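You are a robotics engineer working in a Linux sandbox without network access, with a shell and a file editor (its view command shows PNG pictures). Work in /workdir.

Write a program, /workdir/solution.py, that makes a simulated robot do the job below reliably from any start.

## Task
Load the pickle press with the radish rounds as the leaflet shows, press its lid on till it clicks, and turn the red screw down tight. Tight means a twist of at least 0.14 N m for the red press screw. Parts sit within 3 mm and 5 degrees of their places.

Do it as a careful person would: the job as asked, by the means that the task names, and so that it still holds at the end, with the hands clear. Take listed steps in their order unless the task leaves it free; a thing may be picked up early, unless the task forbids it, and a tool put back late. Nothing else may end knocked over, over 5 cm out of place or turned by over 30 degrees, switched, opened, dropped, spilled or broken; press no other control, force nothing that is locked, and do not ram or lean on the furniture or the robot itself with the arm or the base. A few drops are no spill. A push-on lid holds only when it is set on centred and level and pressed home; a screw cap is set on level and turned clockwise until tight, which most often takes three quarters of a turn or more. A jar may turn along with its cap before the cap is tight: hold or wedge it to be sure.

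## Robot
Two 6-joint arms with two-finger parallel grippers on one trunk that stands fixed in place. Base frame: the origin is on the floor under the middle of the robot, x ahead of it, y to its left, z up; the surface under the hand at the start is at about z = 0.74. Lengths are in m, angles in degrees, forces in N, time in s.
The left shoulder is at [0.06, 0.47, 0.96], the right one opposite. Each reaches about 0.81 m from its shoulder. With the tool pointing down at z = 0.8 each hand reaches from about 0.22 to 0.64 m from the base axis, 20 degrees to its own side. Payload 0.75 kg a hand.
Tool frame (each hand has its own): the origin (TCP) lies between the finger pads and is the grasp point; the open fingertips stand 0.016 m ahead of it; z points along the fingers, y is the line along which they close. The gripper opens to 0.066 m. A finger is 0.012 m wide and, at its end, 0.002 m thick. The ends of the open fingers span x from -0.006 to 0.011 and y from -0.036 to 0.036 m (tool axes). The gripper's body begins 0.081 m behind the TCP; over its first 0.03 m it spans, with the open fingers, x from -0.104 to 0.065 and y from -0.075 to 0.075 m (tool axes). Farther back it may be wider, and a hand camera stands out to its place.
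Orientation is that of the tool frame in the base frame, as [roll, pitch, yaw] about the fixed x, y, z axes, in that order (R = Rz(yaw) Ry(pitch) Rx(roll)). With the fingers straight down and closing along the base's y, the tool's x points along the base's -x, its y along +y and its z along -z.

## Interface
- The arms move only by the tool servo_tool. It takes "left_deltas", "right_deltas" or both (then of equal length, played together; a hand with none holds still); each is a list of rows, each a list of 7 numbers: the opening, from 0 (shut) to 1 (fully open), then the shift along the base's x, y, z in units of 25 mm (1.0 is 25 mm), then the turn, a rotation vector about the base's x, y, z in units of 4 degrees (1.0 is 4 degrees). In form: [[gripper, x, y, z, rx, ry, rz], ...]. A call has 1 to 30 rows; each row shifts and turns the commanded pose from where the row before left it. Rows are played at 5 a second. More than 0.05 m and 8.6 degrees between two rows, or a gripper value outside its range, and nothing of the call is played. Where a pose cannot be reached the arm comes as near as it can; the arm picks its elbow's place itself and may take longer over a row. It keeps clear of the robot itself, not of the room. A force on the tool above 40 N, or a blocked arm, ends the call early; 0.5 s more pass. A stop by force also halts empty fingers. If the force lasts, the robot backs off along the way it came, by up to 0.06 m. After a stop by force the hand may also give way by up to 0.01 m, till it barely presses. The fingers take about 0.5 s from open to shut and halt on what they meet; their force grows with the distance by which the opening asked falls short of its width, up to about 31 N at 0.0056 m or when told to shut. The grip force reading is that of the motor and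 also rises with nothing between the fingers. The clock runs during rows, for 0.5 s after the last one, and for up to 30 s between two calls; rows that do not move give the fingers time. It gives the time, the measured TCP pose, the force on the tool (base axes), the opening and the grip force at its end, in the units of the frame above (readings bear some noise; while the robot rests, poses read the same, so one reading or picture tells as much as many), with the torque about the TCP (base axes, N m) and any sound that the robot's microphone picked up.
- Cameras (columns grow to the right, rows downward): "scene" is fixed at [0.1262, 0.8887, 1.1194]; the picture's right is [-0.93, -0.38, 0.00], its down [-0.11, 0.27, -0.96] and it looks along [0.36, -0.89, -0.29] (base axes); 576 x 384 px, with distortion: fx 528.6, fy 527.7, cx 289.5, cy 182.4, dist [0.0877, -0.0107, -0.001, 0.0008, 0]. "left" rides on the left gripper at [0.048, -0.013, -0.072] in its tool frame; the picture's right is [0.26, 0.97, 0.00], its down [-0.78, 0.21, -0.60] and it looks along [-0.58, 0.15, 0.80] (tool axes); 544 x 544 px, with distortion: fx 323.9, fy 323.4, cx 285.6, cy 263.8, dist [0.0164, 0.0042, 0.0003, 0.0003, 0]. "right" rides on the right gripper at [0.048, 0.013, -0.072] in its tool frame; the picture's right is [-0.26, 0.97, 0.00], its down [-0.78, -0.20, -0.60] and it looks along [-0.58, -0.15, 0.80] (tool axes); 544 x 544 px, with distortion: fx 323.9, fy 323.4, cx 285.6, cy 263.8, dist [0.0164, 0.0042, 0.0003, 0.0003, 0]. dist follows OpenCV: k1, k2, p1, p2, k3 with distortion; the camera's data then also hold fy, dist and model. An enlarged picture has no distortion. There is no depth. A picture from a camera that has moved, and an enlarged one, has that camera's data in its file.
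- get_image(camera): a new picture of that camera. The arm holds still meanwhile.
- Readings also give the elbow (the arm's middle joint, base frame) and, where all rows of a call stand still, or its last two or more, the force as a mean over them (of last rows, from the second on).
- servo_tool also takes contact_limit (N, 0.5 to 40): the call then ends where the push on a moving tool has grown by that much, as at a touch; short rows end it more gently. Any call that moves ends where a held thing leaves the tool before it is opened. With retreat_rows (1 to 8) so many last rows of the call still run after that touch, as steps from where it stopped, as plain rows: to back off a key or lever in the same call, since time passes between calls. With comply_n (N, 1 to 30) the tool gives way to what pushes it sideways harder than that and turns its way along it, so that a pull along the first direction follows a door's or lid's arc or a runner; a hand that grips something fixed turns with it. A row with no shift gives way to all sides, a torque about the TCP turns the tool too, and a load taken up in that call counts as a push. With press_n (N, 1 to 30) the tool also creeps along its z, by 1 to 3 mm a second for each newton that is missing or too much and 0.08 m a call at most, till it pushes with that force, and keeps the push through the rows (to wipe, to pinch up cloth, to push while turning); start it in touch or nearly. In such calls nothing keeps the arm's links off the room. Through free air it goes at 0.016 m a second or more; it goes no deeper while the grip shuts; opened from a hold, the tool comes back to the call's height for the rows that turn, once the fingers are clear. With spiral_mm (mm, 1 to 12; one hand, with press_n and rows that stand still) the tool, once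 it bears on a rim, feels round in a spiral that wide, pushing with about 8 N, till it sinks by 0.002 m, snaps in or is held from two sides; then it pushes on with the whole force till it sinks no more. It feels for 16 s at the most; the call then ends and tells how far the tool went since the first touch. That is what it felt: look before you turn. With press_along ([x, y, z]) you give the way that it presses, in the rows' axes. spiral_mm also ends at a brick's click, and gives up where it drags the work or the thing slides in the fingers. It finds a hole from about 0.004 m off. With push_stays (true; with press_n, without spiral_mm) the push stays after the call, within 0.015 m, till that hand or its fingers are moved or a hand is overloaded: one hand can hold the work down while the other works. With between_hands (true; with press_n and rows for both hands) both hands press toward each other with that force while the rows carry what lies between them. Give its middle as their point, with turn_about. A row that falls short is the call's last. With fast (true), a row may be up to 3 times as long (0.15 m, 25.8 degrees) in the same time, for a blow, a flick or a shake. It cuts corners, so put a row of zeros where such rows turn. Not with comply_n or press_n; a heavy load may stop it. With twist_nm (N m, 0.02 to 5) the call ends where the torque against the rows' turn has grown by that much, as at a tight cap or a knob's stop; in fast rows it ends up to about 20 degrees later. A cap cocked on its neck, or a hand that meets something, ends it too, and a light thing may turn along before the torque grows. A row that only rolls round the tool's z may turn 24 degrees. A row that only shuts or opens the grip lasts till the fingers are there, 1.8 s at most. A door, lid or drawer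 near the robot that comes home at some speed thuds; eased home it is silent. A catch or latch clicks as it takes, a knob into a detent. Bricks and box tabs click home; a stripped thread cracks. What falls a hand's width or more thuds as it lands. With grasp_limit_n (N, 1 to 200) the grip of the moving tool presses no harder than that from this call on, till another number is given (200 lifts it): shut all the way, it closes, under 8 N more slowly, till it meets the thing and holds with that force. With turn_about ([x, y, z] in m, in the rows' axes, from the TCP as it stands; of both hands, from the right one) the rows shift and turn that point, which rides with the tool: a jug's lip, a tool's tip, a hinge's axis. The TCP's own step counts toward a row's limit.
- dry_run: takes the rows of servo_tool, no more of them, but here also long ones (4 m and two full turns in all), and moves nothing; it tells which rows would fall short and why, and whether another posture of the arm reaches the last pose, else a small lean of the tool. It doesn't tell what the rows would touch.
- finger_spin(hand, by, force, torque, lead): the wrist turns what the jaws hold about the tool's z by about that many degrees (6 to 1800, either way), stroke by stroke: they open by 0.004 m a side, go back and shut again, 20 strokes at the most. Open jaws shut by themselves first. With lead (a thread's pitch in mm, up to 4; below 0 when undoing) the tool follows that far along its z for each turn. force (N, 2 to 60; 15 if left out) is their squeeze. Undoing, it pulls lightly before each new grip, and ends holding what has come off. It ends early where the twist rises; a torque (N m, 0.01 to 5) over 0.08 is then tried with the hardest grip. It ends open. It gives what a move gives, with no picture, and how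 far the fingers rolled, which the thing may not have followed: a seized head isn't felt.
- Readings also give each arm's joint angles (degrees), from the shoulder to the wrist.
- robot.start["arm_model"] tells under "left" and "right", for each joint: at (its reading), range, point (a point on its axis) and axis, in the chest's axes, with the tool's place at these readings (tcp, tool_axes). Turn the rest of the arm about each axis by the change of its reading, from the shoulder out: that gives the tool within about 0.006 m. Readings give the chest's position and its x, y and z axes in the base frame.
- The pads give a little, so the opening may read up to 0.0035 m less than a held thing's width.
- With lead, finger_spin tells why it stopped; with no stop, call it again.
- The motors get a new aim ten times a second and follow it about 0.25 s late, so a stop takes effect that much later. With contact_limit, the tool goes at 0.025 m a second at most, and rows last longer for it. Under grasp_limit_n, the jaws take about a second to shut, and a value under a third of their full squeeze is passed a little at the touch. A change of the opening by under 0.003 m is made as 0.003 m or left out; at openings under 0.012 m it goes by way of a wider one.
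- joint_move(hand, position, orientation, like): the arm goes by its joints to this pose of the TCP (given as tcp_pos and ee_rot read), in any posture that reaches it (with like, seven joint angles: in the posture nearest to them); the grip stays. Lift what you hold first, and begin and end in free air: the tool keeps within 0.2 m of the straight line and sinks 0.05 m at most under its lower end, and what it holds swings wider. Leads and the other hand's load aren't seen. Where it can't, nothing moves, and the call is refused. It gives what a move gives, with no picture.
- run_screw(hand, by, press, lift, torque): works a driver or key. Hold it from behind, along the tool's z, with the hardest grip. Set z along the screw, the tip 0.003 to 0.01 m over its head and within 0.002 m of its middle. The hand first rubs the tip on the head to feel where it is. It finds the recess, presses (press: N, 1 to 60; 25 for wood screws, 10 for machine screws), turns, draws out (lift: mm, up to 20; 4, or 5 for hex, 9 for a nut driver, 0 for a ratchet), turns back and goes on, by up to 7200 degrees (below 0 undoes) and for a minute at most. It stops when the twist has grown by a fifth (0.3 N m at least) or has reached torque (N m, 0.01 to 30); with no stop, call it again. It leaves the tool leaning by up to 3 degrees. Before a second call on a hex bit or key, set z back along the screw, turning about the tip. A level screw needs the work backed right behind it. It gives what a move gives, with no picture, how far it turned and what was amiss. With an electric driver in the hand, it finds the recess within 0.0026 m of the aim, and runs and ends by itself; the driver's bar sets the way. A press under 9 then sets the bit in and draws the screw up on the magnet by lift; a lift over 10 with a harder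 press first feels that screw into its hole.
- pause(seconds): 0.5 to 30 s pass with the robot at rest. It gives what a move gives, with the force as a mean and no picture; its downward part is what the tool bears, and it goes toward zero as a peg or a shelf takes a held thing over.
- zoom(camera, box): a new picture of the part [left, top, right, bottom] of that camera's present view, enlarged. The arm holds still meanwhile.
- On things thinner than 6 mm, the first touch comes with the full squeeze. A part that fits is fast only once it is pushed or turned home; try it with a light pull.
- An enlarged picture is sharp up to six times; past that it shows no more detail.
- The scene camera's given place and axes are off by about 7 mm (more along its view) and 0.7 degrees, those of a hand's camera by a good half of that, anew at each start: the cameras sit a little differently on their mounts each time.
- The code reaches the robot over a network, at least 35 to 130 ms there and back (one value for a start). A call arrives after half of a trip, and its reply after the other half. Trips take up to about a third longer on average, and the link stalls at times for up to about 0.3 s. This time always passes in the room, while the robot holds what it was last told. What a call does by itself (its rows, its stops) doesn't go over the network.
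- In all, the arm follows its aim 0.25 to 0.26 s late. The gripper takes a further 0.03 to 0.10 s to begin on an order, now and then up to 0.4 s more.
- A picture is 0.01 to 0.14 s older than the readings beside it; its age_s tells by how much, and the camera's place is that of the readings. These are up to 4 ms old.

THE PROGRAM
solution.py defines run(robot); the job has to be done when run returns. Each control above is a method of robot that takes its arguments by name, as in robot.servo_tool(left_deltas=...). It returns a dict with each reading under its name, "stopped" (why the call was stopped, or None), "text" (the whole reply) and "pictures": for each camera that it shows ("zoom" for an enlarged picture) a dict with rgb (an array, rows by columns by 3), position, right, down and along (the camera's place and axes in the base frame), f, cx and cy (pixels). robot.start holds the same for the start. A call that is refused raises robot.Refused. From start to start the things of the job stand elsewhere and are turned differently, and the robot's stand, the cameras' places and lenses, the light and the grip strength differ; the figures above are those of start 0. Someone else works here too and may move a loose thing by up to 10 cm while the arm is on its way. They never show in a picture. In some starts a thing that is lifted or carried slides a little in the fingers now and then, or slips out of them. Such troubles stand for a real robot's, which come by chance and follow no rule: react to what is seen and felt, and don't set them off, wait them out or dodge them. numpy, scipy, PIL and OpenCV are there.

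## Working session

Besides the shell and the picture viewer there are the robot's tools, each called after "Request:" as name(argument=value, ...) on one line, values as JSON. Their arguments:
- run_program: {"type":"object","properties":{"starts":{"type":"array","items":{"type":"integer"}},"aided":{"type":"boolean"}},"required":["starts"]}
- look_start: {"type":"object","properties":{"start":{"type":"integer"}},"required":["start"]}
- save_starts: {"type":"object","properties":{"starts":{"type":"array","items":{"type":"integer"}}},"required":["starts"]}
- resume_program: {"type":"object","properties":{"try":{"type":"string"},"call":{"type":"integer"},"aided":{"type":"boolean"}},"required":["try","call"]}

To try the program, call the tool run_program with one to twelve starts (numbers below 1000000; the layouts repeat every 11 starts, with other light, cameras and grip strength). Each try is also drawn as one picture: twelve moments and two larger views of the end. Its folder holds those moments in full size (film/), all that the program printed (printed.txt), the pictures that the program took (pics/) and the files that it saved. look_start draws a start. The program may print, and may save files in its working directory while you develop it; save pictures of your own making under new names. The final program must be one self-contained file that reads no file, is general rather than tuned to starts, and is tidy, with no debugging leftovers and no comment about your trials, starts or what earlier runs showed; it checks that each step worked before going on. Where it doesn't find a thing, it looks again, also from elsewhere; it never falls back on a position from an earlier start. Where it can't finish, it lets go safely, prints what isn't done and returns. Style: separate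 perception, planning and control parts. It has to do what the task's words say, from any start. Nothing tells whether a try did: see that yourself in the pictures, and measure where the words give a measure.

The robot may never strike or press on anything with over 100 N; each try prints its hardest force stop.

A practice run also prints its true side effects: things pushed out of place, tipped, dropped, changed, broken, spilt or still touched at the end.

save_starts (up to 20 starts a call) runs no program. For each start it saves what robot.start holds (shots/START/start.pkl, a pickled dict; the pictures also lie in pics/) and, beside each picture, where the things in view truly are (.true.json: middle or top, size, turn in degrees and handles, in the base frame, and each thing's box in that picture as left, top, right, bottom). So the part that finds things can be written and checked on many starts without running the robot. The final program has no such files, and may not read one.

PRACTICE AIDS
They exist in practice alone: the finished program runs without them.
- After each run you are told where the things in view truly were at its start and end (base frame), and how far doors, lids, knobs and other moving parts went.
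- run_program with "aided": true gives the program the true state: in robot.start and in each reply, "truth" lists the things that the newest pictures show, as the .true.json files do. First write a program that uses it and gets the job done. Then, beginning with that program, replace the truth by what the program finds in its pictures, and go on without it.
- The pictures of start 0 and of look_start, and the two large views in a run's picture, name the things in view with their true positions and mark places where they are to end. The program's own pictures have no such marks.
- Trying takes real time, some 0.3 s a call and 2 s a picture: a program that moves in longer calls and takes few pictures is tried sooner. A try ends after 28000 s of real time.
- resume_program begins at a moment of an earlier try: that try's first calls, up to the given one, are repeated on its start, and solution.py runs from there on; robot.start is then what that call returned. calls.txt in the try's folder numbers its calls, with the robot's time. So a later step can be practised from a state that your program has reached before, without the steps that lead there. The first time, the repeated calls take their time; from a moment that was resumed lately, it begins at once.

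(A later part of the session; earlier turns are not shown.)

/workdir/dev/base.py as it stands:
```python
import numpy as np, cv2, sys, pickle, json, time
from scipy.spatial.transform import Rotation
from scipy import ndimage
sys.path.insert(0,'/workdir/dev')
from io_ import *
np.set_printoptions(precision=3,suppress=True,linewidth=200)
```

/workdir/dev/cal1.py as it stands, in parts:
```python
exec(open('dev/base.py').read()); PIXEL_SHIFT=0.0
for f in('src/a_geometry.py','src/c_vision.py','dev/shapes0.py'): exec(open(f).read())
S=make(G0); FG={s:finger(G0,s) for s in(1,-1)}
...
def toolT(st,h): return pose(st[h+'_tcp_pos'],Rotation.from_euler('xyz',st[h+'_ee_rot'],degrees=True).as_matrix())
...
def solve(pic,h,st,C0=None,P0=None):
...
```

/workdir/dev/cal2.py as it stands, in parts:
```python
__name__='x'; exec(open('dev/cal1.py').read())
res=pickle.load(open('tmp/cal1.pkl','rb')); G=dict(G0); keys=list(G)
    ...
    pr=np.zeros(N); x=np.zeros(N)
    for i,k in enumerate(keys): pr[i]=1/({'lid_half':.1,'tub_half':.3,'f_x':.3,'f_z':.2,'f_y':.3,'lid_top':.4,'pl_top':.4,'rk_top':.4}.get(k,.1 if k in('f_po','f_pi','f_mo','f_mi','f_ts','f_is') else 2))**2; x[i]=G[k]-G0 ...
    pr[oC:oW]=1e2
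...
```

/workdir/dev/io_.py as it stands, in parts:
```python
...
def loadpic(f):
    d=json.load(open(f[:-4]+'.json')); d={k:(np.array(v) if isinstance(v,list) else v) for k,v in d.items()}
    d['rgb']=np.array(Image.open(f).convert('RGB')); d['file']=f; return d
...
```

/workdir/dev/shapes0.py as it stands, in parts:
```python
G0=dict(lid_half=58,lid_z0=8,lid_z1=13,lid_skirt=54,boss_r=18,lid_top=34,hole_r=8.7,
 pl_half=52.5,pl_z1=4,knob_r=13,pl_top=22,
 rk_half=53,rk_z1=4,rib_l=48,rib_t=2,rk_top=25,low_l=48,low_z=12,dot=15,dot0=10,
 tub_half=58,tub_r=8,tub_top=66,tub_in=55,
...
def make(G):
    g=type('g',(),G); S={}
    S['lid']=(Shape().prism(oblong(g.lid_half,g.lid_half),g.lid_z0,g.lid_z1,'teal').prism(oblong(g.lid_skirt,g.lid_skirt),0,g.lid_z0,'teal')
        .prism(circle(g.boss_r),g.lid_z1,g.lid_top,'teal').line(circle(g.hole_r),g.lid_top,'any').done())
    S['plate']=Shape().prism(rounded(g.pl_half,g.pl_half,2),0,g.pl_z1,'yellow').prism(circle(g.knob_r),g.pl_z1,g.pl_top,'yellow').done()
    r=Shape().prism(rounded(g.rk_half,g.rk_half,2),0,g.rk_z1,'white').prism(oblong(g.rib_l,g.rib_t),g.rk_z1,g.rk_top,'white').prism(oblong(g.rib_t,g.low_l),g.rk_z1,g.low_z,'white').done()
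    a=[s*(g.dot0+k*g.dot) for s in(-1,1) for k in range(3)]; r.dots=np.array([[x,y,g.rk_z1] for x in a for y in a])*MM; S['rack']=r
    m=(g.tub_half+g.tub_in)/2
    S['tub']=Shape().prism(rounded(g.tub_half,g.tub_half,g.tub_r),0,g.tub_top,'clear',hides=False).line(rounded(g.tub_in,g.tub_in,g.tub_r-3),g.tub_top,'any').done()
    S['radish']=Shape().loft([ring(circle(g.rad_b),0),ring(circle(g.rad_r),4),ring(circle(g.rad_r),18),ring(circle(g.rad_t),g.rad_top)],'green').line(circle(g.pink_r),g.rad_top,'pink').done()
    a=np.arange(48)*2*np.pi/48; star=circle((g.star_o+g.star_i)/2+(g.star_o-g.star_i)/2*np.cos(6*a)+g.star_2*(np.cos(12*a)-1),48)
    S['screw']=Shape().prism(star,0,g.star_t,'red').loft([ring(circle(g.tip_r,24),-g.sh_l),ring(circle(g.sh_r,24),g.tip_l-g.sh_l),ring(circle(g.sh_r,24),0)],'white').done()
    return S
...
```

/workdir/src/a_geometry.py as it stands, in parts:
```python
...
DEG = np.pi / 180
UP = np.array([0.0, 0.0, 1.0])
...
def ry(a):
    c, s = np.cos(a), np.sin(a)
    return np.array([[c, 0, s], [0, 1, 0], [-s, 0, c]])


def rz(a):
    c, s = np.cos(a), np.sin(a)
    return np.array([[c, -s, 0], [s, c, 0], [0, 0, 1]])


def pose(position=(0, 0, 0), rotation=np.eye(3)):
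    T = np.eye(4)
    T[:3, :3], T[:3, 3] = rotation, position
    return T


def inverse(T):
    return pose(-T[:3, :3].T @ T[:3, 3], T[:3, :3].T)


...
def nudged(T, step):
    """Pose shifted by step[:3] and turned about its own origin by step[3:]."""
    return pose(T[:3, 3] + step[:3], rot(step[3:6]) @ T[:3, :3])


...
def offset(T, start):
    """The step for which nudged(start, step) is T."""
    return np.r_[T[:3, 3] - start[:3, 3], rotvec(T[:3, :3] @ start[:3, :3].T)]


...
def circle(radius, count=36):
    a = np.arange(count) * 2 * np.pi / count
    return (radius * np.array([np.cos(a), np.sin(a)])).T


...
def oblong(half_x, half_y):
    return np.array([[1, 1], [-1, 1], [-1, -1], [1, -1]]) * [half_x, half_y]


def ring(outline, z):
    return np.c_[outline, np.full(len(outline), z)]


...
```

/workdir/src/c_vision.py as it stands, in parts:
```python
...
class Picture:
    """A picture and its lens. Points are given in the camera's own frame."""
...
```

View /workdir/tmp/m.png

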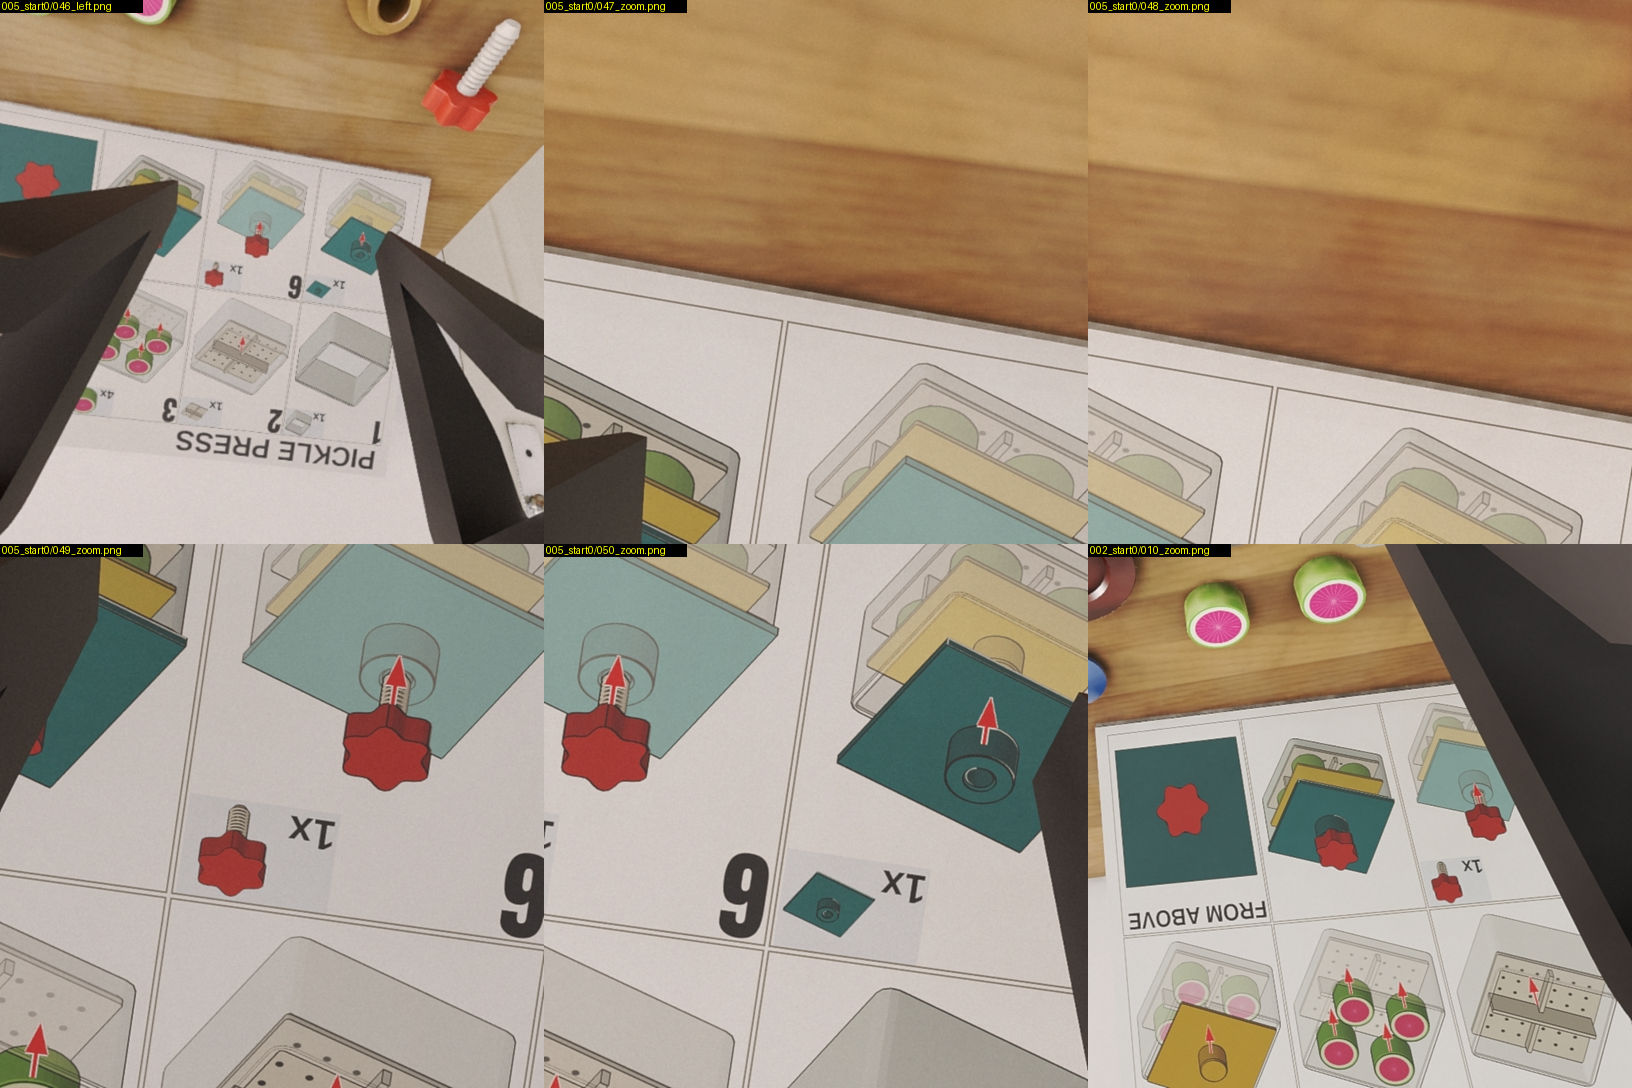

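View /workdir/tmp/m2.png

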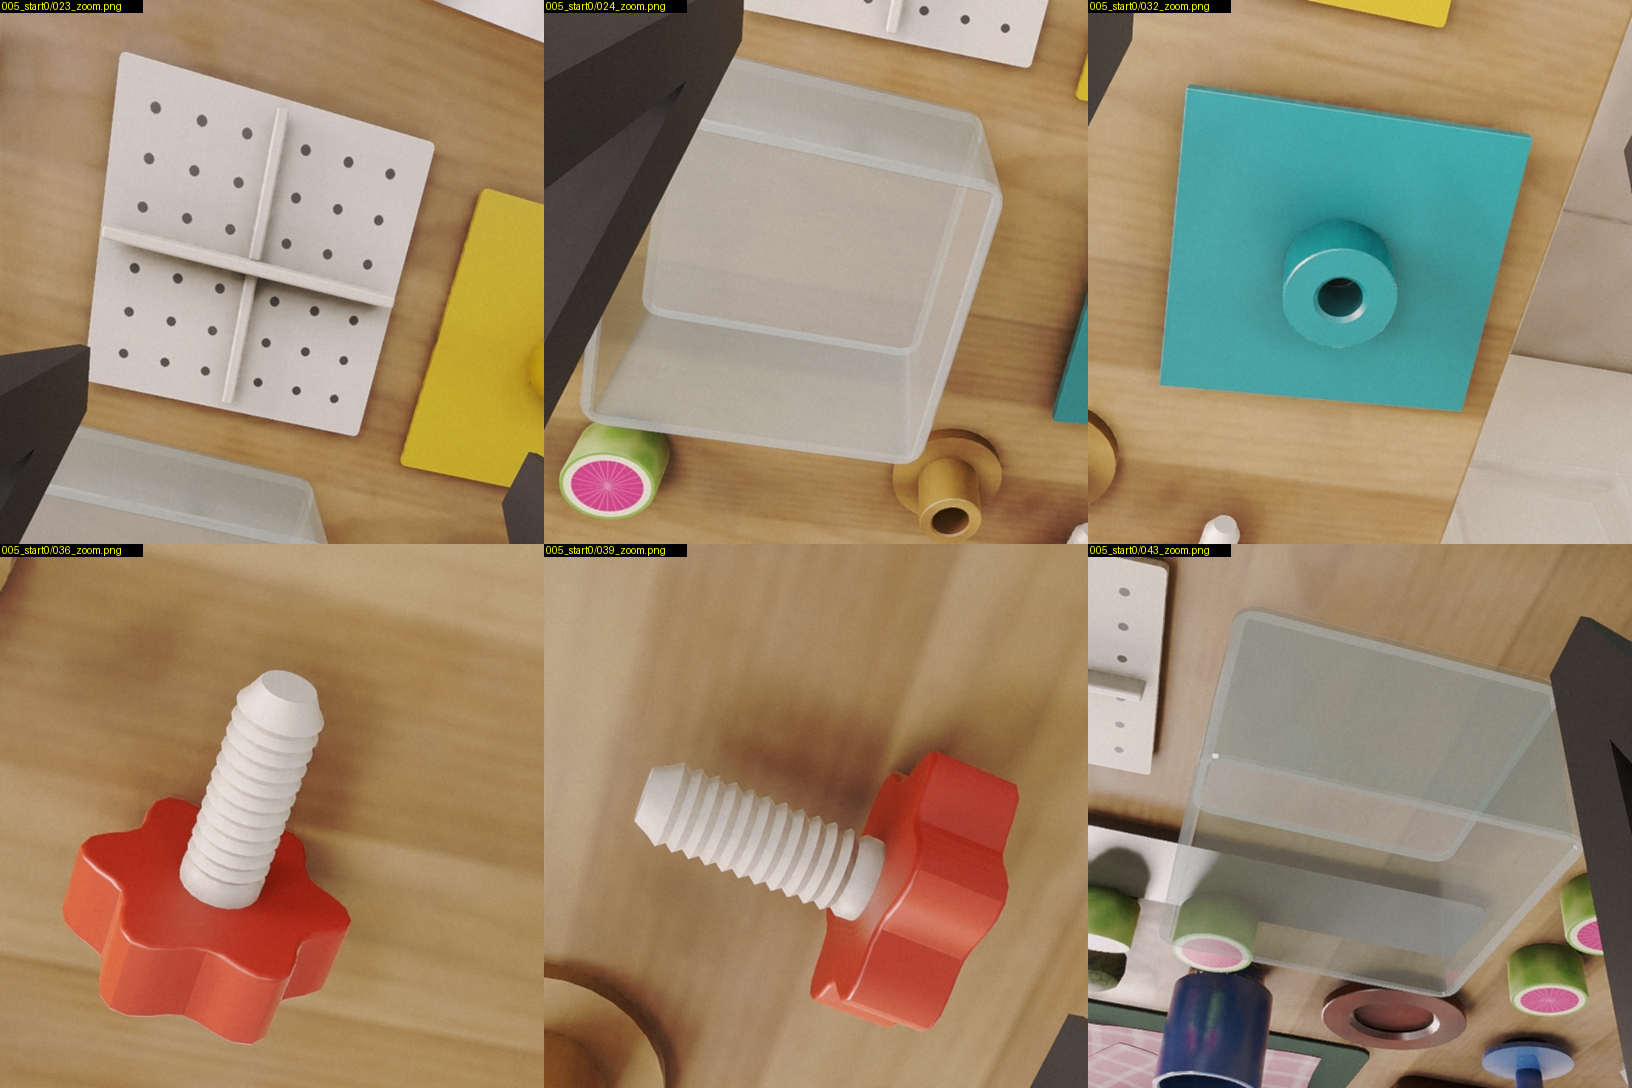

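```bash
cd /workdir && python3 - <<'E'
s=open('dev/shapes0.py').read()
s=s.replace("G0=dict(","G0=dict(b_lid=3,b_pl=3,b_rk=3,b_tub=3,b_rad=3,")
s=s.replace("oblong(g.lid_skirt,g.lid_skirt),0,","oblong(g.lid_skirt,g.lid_skirt),g.b_lid,").replace("g.pl_half,2),0,","g.pl_half,2),g.b_pl,").replace("g.rk_half,2),0,","g.rk_half,2),g.b_rk,").replace("g.tub_r),0,","g.tub_r),g.b_tub,").replace("circle(g.rad_b),0),ring(circle(g.rad_r),4)","circle(g.rad_b),g.b_rad),ring(circle(g.rad_r),7)")
s=s.replace("pl_z1=4","pl_z1=5").replace("rk_z1=4","rk_z1=6").replace("lid_z0=8,lid_z1=13","lid_z0=8.5,lid_z1=12").replace("low_z=12","low_z=14").replace("boss_r=18,","boss_r=19,").replace("knob_r=13","knob_r=14").replace("hole_r=8.7","hole_r=7.5")
open('dev/shapes0.py','w').write(s)
s=open('dev/cal2.py').read()
s=s.replace("'lid_top':.4,'pl_top':.4,'rk_top':.4","'lid_top':.03,'pl_top':.03,'rk_top':.03,'tub_top':.03,'rad_top':.05")
open('dev/cal2.py','w').write(s)
s=open('dev/cal1.py').read().replace("PIXEL_SHIFT=0.0","PIXEL_SHIFT=0.5")
open('dev/cal1.py','w').write(s)
E
python3 dev/cal1.py runs/004_start0 runs/004_start11 runs/005_start0 > tmp/o.txt; python3 dev/cal2.py
```

```text
{1: 0.24, -1: 0.25, 'lid': 0.3, 'plate': 0.29, 'rack': 0.22, 'tub': 0.32, 'radish': 0.48, 'screw': 0.37} shift [ 0.039 -0.018]
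b_lid=3.54(1.49), b_pl=4.25(0.11), b_rk=6.45(0.08), b_tub=2.70(0.10), b_rad=2.03(0.14), lid_half=58.05(0.05), lid_z0=8.97(0.08), lid_z1=11.85(0.07), lid_skirt=53.54(1.32), boss_r=18.94(0.04), lid_top=33.95(0.03), hole_r=7.33(0.06), pl_half=52.69(0.05), pl_z1=5.65(0.08), knob_r=13.84(0.04), pl_top=21.98(0.03), rk_half=53.03(0.04), rk_z1=6.96(0.06), rib_l=48.87(0.12), rib_t=1.85(0.02), rk_top=25.03(0.03), low_l=48.87(0.10), low_z=14.31(0.09), dot=15.07(0.02), dot0=9.92(0.02), tub_half=58.09(0.05), tub_r=8.21(0.07), tub_top=65.98(0.03), tub_in=54.10(0.05), rad_r=19.66(0.04), rad_b=19.20(0.07), rad_t=19.37(0.03), rad_top=22.14(0.04), pink_r=14.40(0.02), sh_r=6.99(0.02), sh_l=40.53(0.06), tip_r=4.55(0.05), tip_l=4.49(0.14), star_o=23.84(0.04), star_i=17.84(0.06), star_2=0.14(0.03), star_t=15.24(0.04), f_x=2.50(0.29), f_w=5.05(0.04), f_po=0.20(0.01), f_pi=0.29(0.00), f_mo=0.37(0.10), f_mi=0.34(0.01), f_t=1.52(0.08), f_ts=0.43(0.02), f_is=0.09(0.01), f_z=16.00(0.20), f_y=-0.03(0.26)
lid [-0.04  0.28 -0.01] [ 0.   -0.    0.02]; plate [-0.01 -0.11 -0.  ] [ 0.   -0.   -0.14]; rack [-0.12  0.19  0.  ] [0.   0.   0.02]; tub [-0.5  -0.15 -0.  ] [-0.    0.   -0.48]; r1 [0.03 0.   0.  ] [-0.  0.  0.]; r2 [ 0.54 -0.38  0.  ] [-0.  0.  0.]; r3 [0.07 0.13 0.83] [-0.  0.  0.]; screw [0.57 0.37 0.11] [-0.34  0.09  0.25]; 
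('start0', 'left') [ 2.69  0.72 -1.05] [-0.24 -0.05 -0.02]
('start0', 'right') [-1.82 -1.15  5.19] [-0.52  0.01 -1.18]
('start11', 'left') [1.51 0.33 1.42] [ 0.18 -0.21 -0.44]
('start11', 'right') [-2.8   0.89 -5.67] [-0.32  0.2   1.12]
```

```bash
cd /workdir && python3 - <<'E'
import json,glob,pickle,numpy as np
for s in range(11):
    th={}
    t=json.load(open(f'shots/{s}/pics/000_scene.true.json'))['things']
    print(s,' | '.join(f"{x['name'].split()[-1] if 'round' not in x['name'] else 'r'} {x['centre'][0]:.3f} {x['centre'][1]:.3f} {x['centre'][2]:.3f} y{x.get('yaw',0):.0f}"+(f" t{x['tilt']}" if x.get('tilt') else '') for x in t if any(k in x['name'] for k in('tub','rack','plate','lid','round','red','dish','cup'))))
st=pickle.load(open('shots/0/start.pkl','rb')); print(st.keys()); print(st['arm_model']['left'])
E
```

```text
0 tub 0.442 0.082 0.773 y-90 | rack 0.310 0.095 0.753 y-88 | plate 0.314 0.222 0.751 y-88 | r 0.350 -0.068 0.755 y-105 t15 | r 0.576 0.023 0.751 y79 | r 0.408 -0.050 0.759 y-90 | r 0.580 -0.048 0.751 y79 | lid 0.455 0.261 0.757 y-86 | screw 0.598 0.239 0.761 y84 t90 | dish 0.395 -0.025 0.744 y-90 | cup 0.423 -0.130 0.773 y-90
1 tub 0.446 -0.045 0.773 y-94 | rack 0.291 -0.038 0.753 y-94 | plate 0.290 0.115 0.751 y-91 | r 0.269 -0.178 0.757 y-29 t23 | r 0.377 -0.164 0.759 y-92 | r 0.479 -0.181 0.759 y114 | r 0.560 -0.192 0.755 y-51 t15 | lid 0.450 0.113 0.757 y-79 | screw 0.609 -0.101 0.761 y30 t90 | cup 0.423 -0.280 0.773 y-90 | lid 0.620 -0.310 0.755 y-90 | dish 0.412 -0.165 0.744 y-92
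2 tub 0.454 -0.045 0.773 y-84 | rack 0.290 -0.053 0.753 y-90 | plate 0.303 0.091 0.751 y165 | r 0.288 -0.162 0.759 y-91 | r 0.358 -0.181 0.759 y-21 | r 0.426 -0.164 0.759 y-91 | r 0.606 -0.183 0.751 y175 | lid 0.458 0.105 0.757 y-96 | screw 0.611 -0.100 0.761 y-22 t90 | cup 0.423 -0.280 0.773 y-90 | dish 0.392 -0.164 0.744 y-91 | lid 0.620 -0.310 0.755 y-90
3 tub 0.449 0.043 0.773 y-88 | rack 0.298 0.035 0.753 y-81 | plate 0.304 0.199 0.751 y167 | r 0.273 -0.114 0.757 y139 t23 | r 0.367 -0.078 0.759 y-88 | r 0.529 -0.056 0.759 y107 | r 0.608 0.203 0.751 y-8 | lid 0.453 0.193 0.757 y-90 | screw 0.638 0.069 0.761 y-177 t90 | cup 0.423 -0.180 0.773 y-90 | dish 0.401 -0.077 0.744 y-88
4 tub 0.453 -0.055 0.773 y-90 | rack 0.314 -0.051 0.753 y-95 | plate 0.401 0.082 0.751 y-4 | r 0.281 -0.158 0.759 y-94 | r 0.350 -0.162 0.759 y-94 | r 0.465 -0.190 0.759 y-97 | r 0.613 -0.119 0.751 y125 | lid 0.593 0.125 0.757 y176 | screw 0.622 -0.210 0.761 y-108 t90 | cup 0.423 -0.280 0.773 y-90 | dish 0.384 -0.164 0.744 y-94 | lid 0.620 -0.310 0.755 y-90
5 tub 0.453 -0.055 0.773 y-90 | rack 0.312 -0.057 0.753 y-80 | plate 0.297 0.082 0.751 y-99 | r 0.317 -0.179 0.759 y179 | r 0.383 -0.182 0.759 y-9 | r 0.560 -0.090 0.751 y122 | r 0.582 -0.160 0.751 y82 | lid 0.442 0.088 0.757 y-92 | screw 0.558 -0.029 0.761 y-121 t90 | cup 0.423 -0.280 0.773 y-90 | dish 0.378 -0.178 0.744 y-84
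6 tub 0.440 -0.047 0.773 y-91 | rack 0.290 -0.039 0.753 y-90 | plate 0.313 0.108 0.751 y-88 | r 0.300 -0.215 0.758 y-3 t27 | r 0.354 -0.146 0.757 y4 t22 | r 0.614 -0.054 0.751 y176 | r 0.606 -0.171 0.751 y-25 | lid 0.453 0.113 0.757 y-87 | screw 0.423 -0.169 0.769 y-101 t90 | cup 0.423 -0.280 0.773 y-90 | dish 0.390 -0.177 0.744 y-86
7 tub 0.490 -0.100 0.773 y-6 | rack 0.349 -0.101 0.753 y11 | plate 0.370 0.044 0.751 y-92 | r 0.352 -0.220 0.759 y-94 | r 0.421 -0.225 0.759 y-94 | r 0.676 -0.217 0.751 y157 | r 0.558 -0.220 0.759 y-1 | lid 0.500 0.053 0.757 y-89 | screw 0.645 -0.137 0.761 y-4 t90 | cup 0.473 -0.330 0.773 y-90 | dish 0.455 -0.228 0.744 y-94 | lid 0.670 -0.360 0.755 y-90
8 tub 0.461 0.049 0.773 y-90 | rack 0.295 0.044 0.753 y-83 | plate 0.313 0.212 0.751 y-91 | r 0.288 -0.072 0.759 y30 | r 0.462 -0.094 0.759 y118 | r 0.631 0.167 0.751 y95 | r 0.551 -0.090 0.759 y-164 | lid 0.445 0.214 0.757 y-92 | screw 0.634 0.083 0.761 y-145 t90 | cup 0.423 -0.180 0.773 y-90 | dish 0.423 -0.072 0.744 y-95
9 tub 0.454 0.149 0.773 y-90 | rack 0.305 0.178 0.753 y-85 | plate 0.294 0.315 0.751 y-96 | r 0.308 0.049 0.759 y173 | r 0.382 -0.003 0.756 y103 t19 | r 0.626 0.146 0.751 y-80 | r 0.602 0.052 0.751 y-97 | lid 0.448 0.297 0.757 y-94 | screw 0.506 0.034 0.769 y161 t90 | cup 0.423 -0.080 0.773 y-90 | dish 0.401 0.032 0.744 y-92
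10 tub 0.453 0.095 0.773 y-90 | rack 0.303 0.104 0.753 y-92 | plate 0.285 0.246 0.751 y162 | r 0.287 -0.057 0.758 y60 t26 | r 0.361 -0.025 0.759 y-90 | r 0.614 0.081 0.751 y-164 | r 0.545 -0.036 0.755 y153 t15 | lid 0.454 0.246 0.757 y-85 | screw 0.595 0.273 0.761 y59 t90 | cup 0.423 -0.130 0.773 y-90 | dish 0.395 -0.025 0.744 y-90
dict_keys(['stopped', 'text', 'time', 'left_tcp_pos', 'left_ee_rot', 'left_force', 'left_wrist_torque', 'left_width', 'left_grip_force', 'left_joint angles', 'left_elbow', 'right_tcp_pos', 'right_ee_rot', 'right_force', 'right_wrist_torque', 'right_width', 'right_grip_force', 'right_joint angles', 'right_elbow', 'chest position', 'chest axes', 'pictures', 'arm_model'])
{'at': [31.86, 5.39, 0.0, 97.12, 0.01, 78.75, 31.59], 'range': [[-175.0, 175.0], [-104.0, 70.0], [0.0, 0.0], [2.0, 178.0], [-175.0, 175.0], [-105.0, 126.0], [-175.0, 175.0]], 'point': [[0.06, 0.47, -0.048], [0.06, 0.47, 0.0], [0.06, 0.47, 0.0], [0.1343, 0.4238, 0.2931], [0.3001, 0.3208, 0.2497], [0.383, 0.2692, 0.2281], [0.3811, 0.2704, 0.1233]], 'axis': [[0.0, 0.0, -1.0], [0.5279, 0.8493, 0.0], [0.0, 0.0, 0.0], [0.5279, 0.8493, 0.0], [-0.8291, 0.5153, 0.2167], [0.5278, 0.8493, -0.0002], [0.0188, -0.0115, 0.9998]], 'slides': [False, False, False, False, False, False, False], 'tcp': [0.3794, 0.2715, 0.0284], 'tool_axes': [[-0.9998, 0.0038, 0.018], [0.0041, 0.9999, 0.0114], [-0.018, 0.0115, -0.9998]]}
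```

```bash
cd /workdir && cat > dev/cal3.py <<'E'
__name__='x'; exec(open('dev/cal1.py').read())
G,W,rows=pickle.load(open('tmp/cal2.pkl','rb'))
def fk(q,s):
    B=rz(s*q[0]); p0=np.array([0.06,-s*0.47,0.96]); U=B@ry(q[1]); e=p0+U@[0.06,0,0.3]
    F=B@ry(q[1]+q[2]); w=e+F@[0,0,0.3]; R4=F@rz(s*q[3]); R=R4@ry(q[4])@rz(s*q[5])
    ax=np.array([s*UP,B[:,1],B[:,1],s*F[:,2],R4[:,1],s*R[:,2]]); pt=np.array([p0,p0,e,w,w,w]); t=w+0.2*R[:,2]
    return pose(t,R),np.c_[np.cross(ax,t-pt),ax].T,(p0,e,w,ax,pt)
def grav(q,s):
    T,J,(p0,e,w,ax,pt)=fk(q,s)
    ms=[(0.8,(p0+e)/2,1),(0.7,(e+w)/2,2),(0.9,w+0.09*T[:3,2],5)]
    return np.array([sum(m*9.81*np.cross(c-pt[j],-UP)@ax[j] for m,c,l in ms if j<=l) for j in range(6)])
for key in [('start0','left'),('start0','right'),('start11','left'),('start11','right')]:
    print(key)
    for run,e,C,M in rows:
        if (run.split('_')[1],e['args']['camera'])!=key: continue
        h=key[1]; s=1 if h=='right' else -1; q=np.delete(e['state'][h+'_joint angles'],2)*DEG
        T,J,_=fk(q,s); Tr=toolT(e['state'],h); d=offset(C@M,Tr); dq=np.linalg.solve(J,d)
        print((q/DEG).round(0),'fk',(offset(T,Tr)[:3]*1e3).round(1),'dq',(dq/DEG).round(2),'g',grav(q,s).round(1)[1:5])
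E
python3 dev/cal3.py
```

```text
('start0', 'left')
[45. 14. 75.  0. 92. 45.] fk [ 0.  -0.2 -0.3] dq [ 0.    0.37 -0.8  -0.86  1.08  0.85] g [ 6.2  3.7 -0.  -0. ]
[ 35.  39.  36.  13. 121.  40.] fk [ 0.2 -0.1 -0.6] dq [ 0.26  0.69 -1.57 -0.99  1.41  1.34] g [ 7.9  3.3 -0.1 -0.2]
[ 40.  41.  43.   1. 121.   2.] fk [ 0.4  0.3 -0.5] dq [ 0.04  0.6  -1.44 -0.94  1.43  0.89] g [ 8.1  3.3 -0.  -0.3]
[ 42.   6. 104.   1.  71.   2.] fk [-0.  -0.1 -0.4] dq [-0.04  0.12 -0.45 -0.85  0.93  0.65] g [ 5.2  3.4 -0.  -0. ]
[ 43.   6. 105.  -0.  70.  63.] fk [ 0.2 -0.3 -0.6] dq [ 0.03  0.05 -0.39 -0.79  0.78  0.65] g [ 5.2  3.4  0.  -0. ]
[ 31.  11.  97.   1.  74. -69.] fk [ 0.3 -0.4  0.1] dq [-0.06  0.19 -0.4  -0.85  0.71  0.65] g [ 5.8  3.5 -0.  -0. ]
[  34.   19.   86.    0.   78. -125.] fk [ 0.4 -0.2 -0.5] dq [-0.06  0.46 -0.88 -0.83  1.03  0.68] g [ 6.6  3.5 -0.  -0. ]
[  37.   29.   70.   -0.   83. -168.] fk [ 0.7 -0.1 -0.1] dq [ 0.05  0.48 -1.02 -0.85  1.04  0.81] g [ 7.4  3.6  0.  -0. ]
[  36.   12.  102.    3.   40. -171.] fk [ 0.5 -0.1  0. ] dq [ 0.01  0.49 -1.02 -0.48  1.27  0.54] g [ 6.1  3.7 -0.   0.4]
[ 35.  12. 102.   5.  39. -99.] fk [ 0.3 -0.  -0.4] dq [-0.13  0.36 -0.67 -0.21  0.97  0.17] g [ 6.1  3.7 -0.   0.4]
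[ 42.  -8. 129.   0.  45.   2.] fk [ 0.2 -0.2  0.1] dq [-0.05  0.08 -0.41 -0.68  0.93  0.51] g [ 3.7  3.4 -0.   0.2]
[45. 13. 76. -0. 92. 44.] fk [ 0.1 -0.3 -0.5] dq [ 0.    0.38 -0.83 -0.88  1.04  0.88] g [ 6.1  3.7  0.  -0. ]
[49. 25. 86. -0. 69. 49.] fk [-0.2 -0.7 -0.5] dq [ 0.15  0.1  -0.58 -0.79  1.    0.86] g [7.  3.5 0.  0. ]
[49. 25. 86. -0. 69. 49.] fk [ 0.  -0.8 -0.2] dq [ 0.16  0.14 -0.65 -0.81  1.07  0.87] g [7.  3.5 0.  0. ]
[ 41.  32.  69.  -1.  80. 101.] fk [ 0.1  0.1 -0.6] dq [ 0.25  0.45 -1.04 -0.94  1.17  1.01] g [ 7.7  3.6  0.  -0. ]
[ 44.  28.  74.   5.  60. 102.] fk [ 0.2 -0.5 -0.2] dq [ 0.22  0.49 -1.2  -0.87  1.38  1.03] g [ 7.7  3.8 -0.1  0.2]
[45. 42. 46.  0. 92. 16.] fk [ 0.4 -0.5 -1. ] dq [ 0.12  0.78 -1.76 -0.85  1.65  0.98] g [ 8.5  3.7 -0.  -0. ]
[45. 14. 74. -0. 92. 44.] fk [ 0.2 -0.  -0.4] dq [ 0.01  0.38 -0.8  -0.86  1.08  0.85] g [ 6.3  3.7  0.  -0. ]
[49. 30. 76. 11. 85. 48.] fk [ 0.8 -0.3 -0.2] dq [ 0.17  0.24 -0.93 -0.9   1.31  1.02] g [ 7.3  3.4 -0.1 -0.1]
[ 42.  47.  39.   7. 102.  43.] fk [ 0.3  0.3 -1.1] dq [ 0.29  0.41 -1.15 -1.05  1.23  1.24] g [ 8.6  3.6 -0.1 -0.1]
[35. 16. 98.  8. 79. 32.] fk [ 0.1 -0.4 -0.6] dq [ 0.25  0.26 -0.62 -1.04  1.09  1.11] g [ 5.9  3.2 -0.1 -0.2]
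[26. 35. 73.  0. 72. 26.] fk [ 0.3  0.  -0.6] dq [ 0.11  0.47 -1.02 -0.7   1.36  0.75] g [ 7.8  3.5 -0.  -0. ]
[ 22.  49.  48.   1.  85. -68.] fk [ 0.6  0.3 -0.5] dq [ 0.15  0.56 -1.02 -0.87  0.97  0.97] g [ 8.8  3.6 -0.  -0. ]
[ 29.  16. 105.  12.  56. -68.] fk [ 0.4 -0.  -0.7] dq [ 0.04  0.13 -0.37 -0.9   0.85  0.83] g [ 6.   3.2 -0.1  0. ]
('start0', 'right')
[ 57.  32.  45.   0. 103.  37.] fk [ 0.3  0.2 -0.7] dq [ 1.66 -0.61 -0.12 -0.89 -1.62  1.59] g [ 7.7  3.6 -0.  -0. ]
[ 57.  48.  14.   1. 117.  24.] fk [-0.5  0.4 -0.8] dq [ 1.64  2.45 -6.61 -1.07  1.53  1.48] g [ 8.4  3.3 -0.   0. ]
[61. 32. 65.  1. 84. 19.] fk [ 0.4  0.2 -0.4] dq [ 1.77 -1.31  1.13 -1.04 -2.3   1.83] g [ 7.8  3.6 -0.  -0. ]
[ 60.  43.  44.   2.  94. -43.] fk [ 0.2 -0.3 -0.6] dq [ 1.19 -3.12  4.51 -0.96 -4.34  1.14] g [ 8.5  3.6 -0.  -0. ]
[  60.   28.   74.    1.   62. -103.] fk [ 0.4  0.4 -0.1] dq [ 0.66 -2.22  2.81 -0.56 -3.67  0.57] g [ 7.6  3.8 -0.   0.2]
[  58.   33.   68.    1.   47. -151.] fk [ 0.3  0.6 -0.3] dq [ 0.4  -1.93  2.3  -0.13 -3.21 -0.02] g [ 8.2  4.  -0.   0.4]
[ 57.  34.  68.   4.  46. -79.] fk [-0.   0.6 -0.1] dq [ 0.82 -2.89  4.71 -1.02 -4.95  0.93] g [ 8.3  4.  -0.   0.4]
[61. 33. 70.  0. 78. 18.] fk [-0.1  0.1 -1. ] dq [ 1.79 -1.36  1.13 -1.13 -2.2   2.01] g [ 7.7  3.6 -0.  -0. ]
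[61. 33. 70.  0. 78. 68.] fk [-0.1 -0.  -0.5] dq [ 1.71 -0.4  -0.46 -0.86 -1.3   1.8 ] g [ 7.7  3.6  0.  -0. ]
[59. 22. 64.  0. 96. 56.] fk [ 0.   0.5 -0.2] dq [ 1.94 -0.39 -0.54 -0.95 -1.38  1.94] g [ 6.9  3.7  0.  -0. ]
('start11', 'left')
[45. 14. 76. -0. 91. 45.] fk [ 0.2 -0.3 -0.4] dq [ 0.05  0.53 -1.07 -0.86  1.2   0.93] g [ 6.2  3.7  0.  -0. ]
[ 35.  39.  35.  13. 122.  40.] fk [-0.1 -0.4 -0.1] dq [ 0.31  0.79 -1.8  -0.89  1.49  1.45] g [ 8.   3.3 -0.1 -0.2]
[ 41.  41.  42.   1. 122.   2.] fk [ 0.3 -0.   0.1] dq [ 0.07  0.91 -2.06 -0.9   1.77  0.97] g [ 8.1  3.3 -0.  -0.3]
[ 42.   6. 104.   0.  71.   2.] fk [ 0.2 -0.3 -0.3] dq [-0.    0.02 -0.39 -0.85  0.86  0.72] g [ 5.2  3.4 -0.  -0. ]
[ 42.   6. 105.  -0.  70.  62.] fk [ 0.6  0.  -0.1] dq [ 0.09  0.14 -0.52 -0.87  0.95  0.75] g [ 5.2  3.4  0.  -0. ]
[ 31.  11.  97.   1.  73. -69.] fk [-0.  -0.5 -0.4] dq [-0.04  0.25 -0.56 -0.85  0.91  0.65] g [ 5.8  3.5 -0.  -0. ]
[  34.   19.   86.    1.   77. -125.] fk [ 0.1 -0.3 -0.3] dq [-0.07  0.47 -0.97 -0.81  1.13  0.73] g [ 6.5  3.5 -0.  -0. ]
[  36.   29.   70.   -0.   83. -168.] fk [ 0.2 -0.7 -0.2] dq [ 0.09  0.6  -1.28 -0.89  1.28  0.85] g [ 7.5  3.6  0.  -0. ]
[  36.   12.  102.    2.   40. -170.] fk [ 0.5 -0.  -0.8] dq [-0.02  0.53 -1.08 -0.38  1.36  0.43] g [ 6.1  3.7 -0.   0.4]
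[ 35.  12. 102.   5.  38. -99.] fk [ 0.5 -0.1 -0. ] dq [-0.11  0.36 -0.82 -0.34  1.26  0.25] g [ 6.1  3.7 -0.   0.4]
[ 42.  -8. 128.   0.  45.   1.] fk [ 0.5 -0.3 -0.3] dq [-0.05  0.1  -0.44 -0.6   0.98  0.46] g [ 3.7  3.4 -0.   0.2]
[45. 13. 76. -0. 92. 44.] fk [ 0.6 -0.6 -0.6] dq [ 0.01  0.54 -1.09 -0.86  1.22  0.83] g [ 6.1  3.7  0.  -0. ]
[49. 25. 86. -0. 69. 49.] fk [ 0.4 -0.2  0. ] dq [ 0.15  0.06 -0.56 -0.78  0.98  0.83] g [7.  3.5 0.  0. ]
[49. 25. 86. -0. 69. 49.] fk [ 0.5 -0.2 -0.5] dq [ 0.14  0.1  -0.64 -0.76  1.07  0.81] g [7.  3.5 0.  0. ]
[ 41.  32.  68.  -1.  80. 101.] fk [ 0.4 -0.3 -0.6] dq [ 0.19  0.54 -1.23 -0.88  1.28  0.93] g [ 7.7  3.6  0.  -0. ]
[ 44.  29.  74.   5.  60. 102.] fk [ 0.1 -0.1 -1.1] dq [ 0.24  0.45 -1.15 -0.93  1.38  1.12] g [ 7.7  3.8 -0.1  0.2]
[45. 42. 48.  0. 90. 16.] fk [ 0.5  0.3 -0.1] dq [ 0.11  0.42 -1.17 -0.84  1.28  0.95] g [ 8.5  3.7 -0.  -0. ]
[45. 14. 74. -0. 92. 44.] fk [ 0.6 -0.1 -0.5] dq [ 0.06  0.47 -1.01 -0.93  1.19  0.93] g [ 6.3  3.7  0.  -0. ]
('start11', 'right')
[ 57.  32.  44.   0. 104.  37.] fk [ 0.4  0.2 -1.3] dq [ 0.91 -1.65  4.42 -1.07 -5.13 -1.65] g [ 7.7  3.6 -0.  -0. ]
[ 57.  48.  14.   1. 117.  24.] fk [ 0.4  0.1 -0.1] dq [  0.8  -15.95  33.37  -1.24 -19.82  -2.15] g [ 8.4  3.3 -0.   0. ]
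[61. 32. 65.  1. 84. 18.] fk [-0.1  0.2 -0.8] dq [ 0.93 -0.4   2.21 -1.13 -4.3  -1.43] g [ 7.8  3.6 -0.  -0. ]
[ 60.  43.  45.   2.  93. -43.] fk [ 0.7  0.4 -0.6] dq [ 1.01 -0.45  2.32 -0.96 -4.77 -1.51] g [ 8.5  3.7 -0.  -0. ]
[  60.   28.   74.    1.   62. -103.] fk [0.9 0.3 0.4] dq [ 1.33  0.3   0.79 -0.8  -4.05 -1.12] g [ 7.6  3.8 -0.   0.2]
[  58.   34.   67.    1.   47. -150.] fk [0.8 0.6 0.3] dq [ 1.28  0.3   0.73 -0.73 -3.75 -1.32] g [ 8.3  4.  -0.   0.4]
[ 57.  34.  67.   4.  46. -79.] fk [ 0.5  0.2 -1. ] dq [ 1.24  0.58  0.02 -1.43 -3.71 -0.82] g [ 8.3  4.  -0.   0.4]
[61. 33. 69.  1. 78. 18.] fk [ 0.   0.3 -0.3] dq [ 0.91 -0.2   1.83 -1.11 -4.1  -1.38] g [ 7.8  3.6 -0.  -0. ]
[61. 33. 70. -0. 78. 68.] fk [ 0.3  0.4 -0.1] dq [ 0.93 -0.54  2.51 -0.93 -4.17 -1.41] g [ 7.8  3.6  0.  -0. ]
[58. 22. 64. -0. 96. 56.] fk [ 0.5  0.2 -1. ] dq [ 0.98 -1.13  3.3  -0.98 -4.46 -1.5 ] g [ 6.9  3.7  0.  -0. ]
```

```bash
cd /workdir && cat >> dev/cal3.py <<'E'
print('-----')
from scipy.optimize import least_squares
for key in [('start0','left'),('start0','right'),('start11','left'),('start11','right')]:
    h=key[1]; s=1 if h=='right' else -1
    D=[]
    for run,e,C,M in rows:
        if (run.split('_')[1],e['args']['camera'])!=key: continue
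        q=np.delete(e['state'][h+'_joint angles'],2)*DEG; Tr=toolT(e['state'],h)
        for _ in range(3):
            T,J,_=fk(q,s); q=q+np.linalg.solve(J.T@J+1e-5*np.eye(6),J.T@offset(Tr,T))
        St=Picture(loadpic(e['file'])).stated
        D.append((q,Tr,inverse(Tr)@St,C,grav(q,s)))
    def res(x,full=False):
        r=[]
        for q,Tr,M0,C,g in D:
            T=fk(q+x[:6]*DEG+np.r_[0,x[12:14],0,x[14],0]*g*DEG,s)[0]
            r.append(offset(T@nudged(M0,np.r_[x[6:9]*1e-3,x[9:12]*DEG]),C)/np.r_[[1e-3]*3,[DEG]*3])
        r=np.array(r)
        if full: return r
        return np.r_[(r/np.r_[[.5]*3,[.15]*3]).ravel(),x/np.r_[[3]*6,[4]*3,[.5]*3,.2,.2,1]]
    o=least_squares(res,np.zeros(15)); sd=np.sqrt(np.diag(np.linalg.inv(o.jac.T@o.jac))); r=res(o.x,1)
    print(key,'\n x',o.x.round(2),'\n sd',sd.round(2),'\n rms',r.std(0).round(2),'max',abs(r).max(0).round(2))
E
python3 dev/cal3.py | sed -n '/-----/,$p'
```

```text
-----
('start0', 'left') 
 x [ 0.04  0.36 -0.04 -0.84  0.79  0.83  3.15 -0.08 -2.01 -0.34 -0.01  0.   -0.02 -0.12  0.1 ] 
 sd [0.02 0.1  0.32 0.03 0.07 0.49 0.16 0.46 0.38 0.03 0.04 0.49 0.01 0.09 0.21] 
 rms [0.51 0.68 0.62 0.11 0.1  0.09] max [1.08 1.45 1.6  0.23 0.25 0.19]
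('start0', 'right') 
 x [ 1.17 -0.85  1.07 -0.84 -3.17  0.06  1.55  3.2  -0.73 -0.2   0.15 -0.05  0.02  0.03  0.11] 
 sd [0.02 0.31 0.45 0.06 0.11 0.49 0.25 0.48 0.77 0.06 0.06 0.49 0.04 0.12 0.38] 
 rms [0.38 0.72 0.24 0.09 0.11 0.08] max [0.88 1.   0.61 0.23 0.29 0.14]
('start11', 'left') 
 x [ 0.18  0.61 -0.13 -0.92  0.73  1.38  1.45  0.63 -0.17  0.22 -0.16 -0.05 -0.04 -0.1  -0.  ] 
 sd [0.02 0.12 0.39 0.04 0.08 0.49 0.17 0.45 0.42 0.04 0.04 0.49 0.01 0.11 0.22] 
 rms [0.51 0.57 0.39 0.08 0.08 0.07] max [1.02 1.17 0.66 0.19 0.16 0.15]
('start11', 'right') 
 x [ 1.19 -1.01  1.12 -0.87 -3.3  -0.14 -3.96 -2.38  3.16  0.02  0.38  0.    0.    0.12  0.23] 
 sd [0.02 0.32 0.45 0.06 0.11 0.49 0.23 0.44 0.77 0.07 0.06 0.49 0.04 0.12 0.38] 
 rms [0.34 0.86 0.29 0.09 0.14 0.09] max [0.83 1.73 0.68 0.19 0.35 0.16]
```

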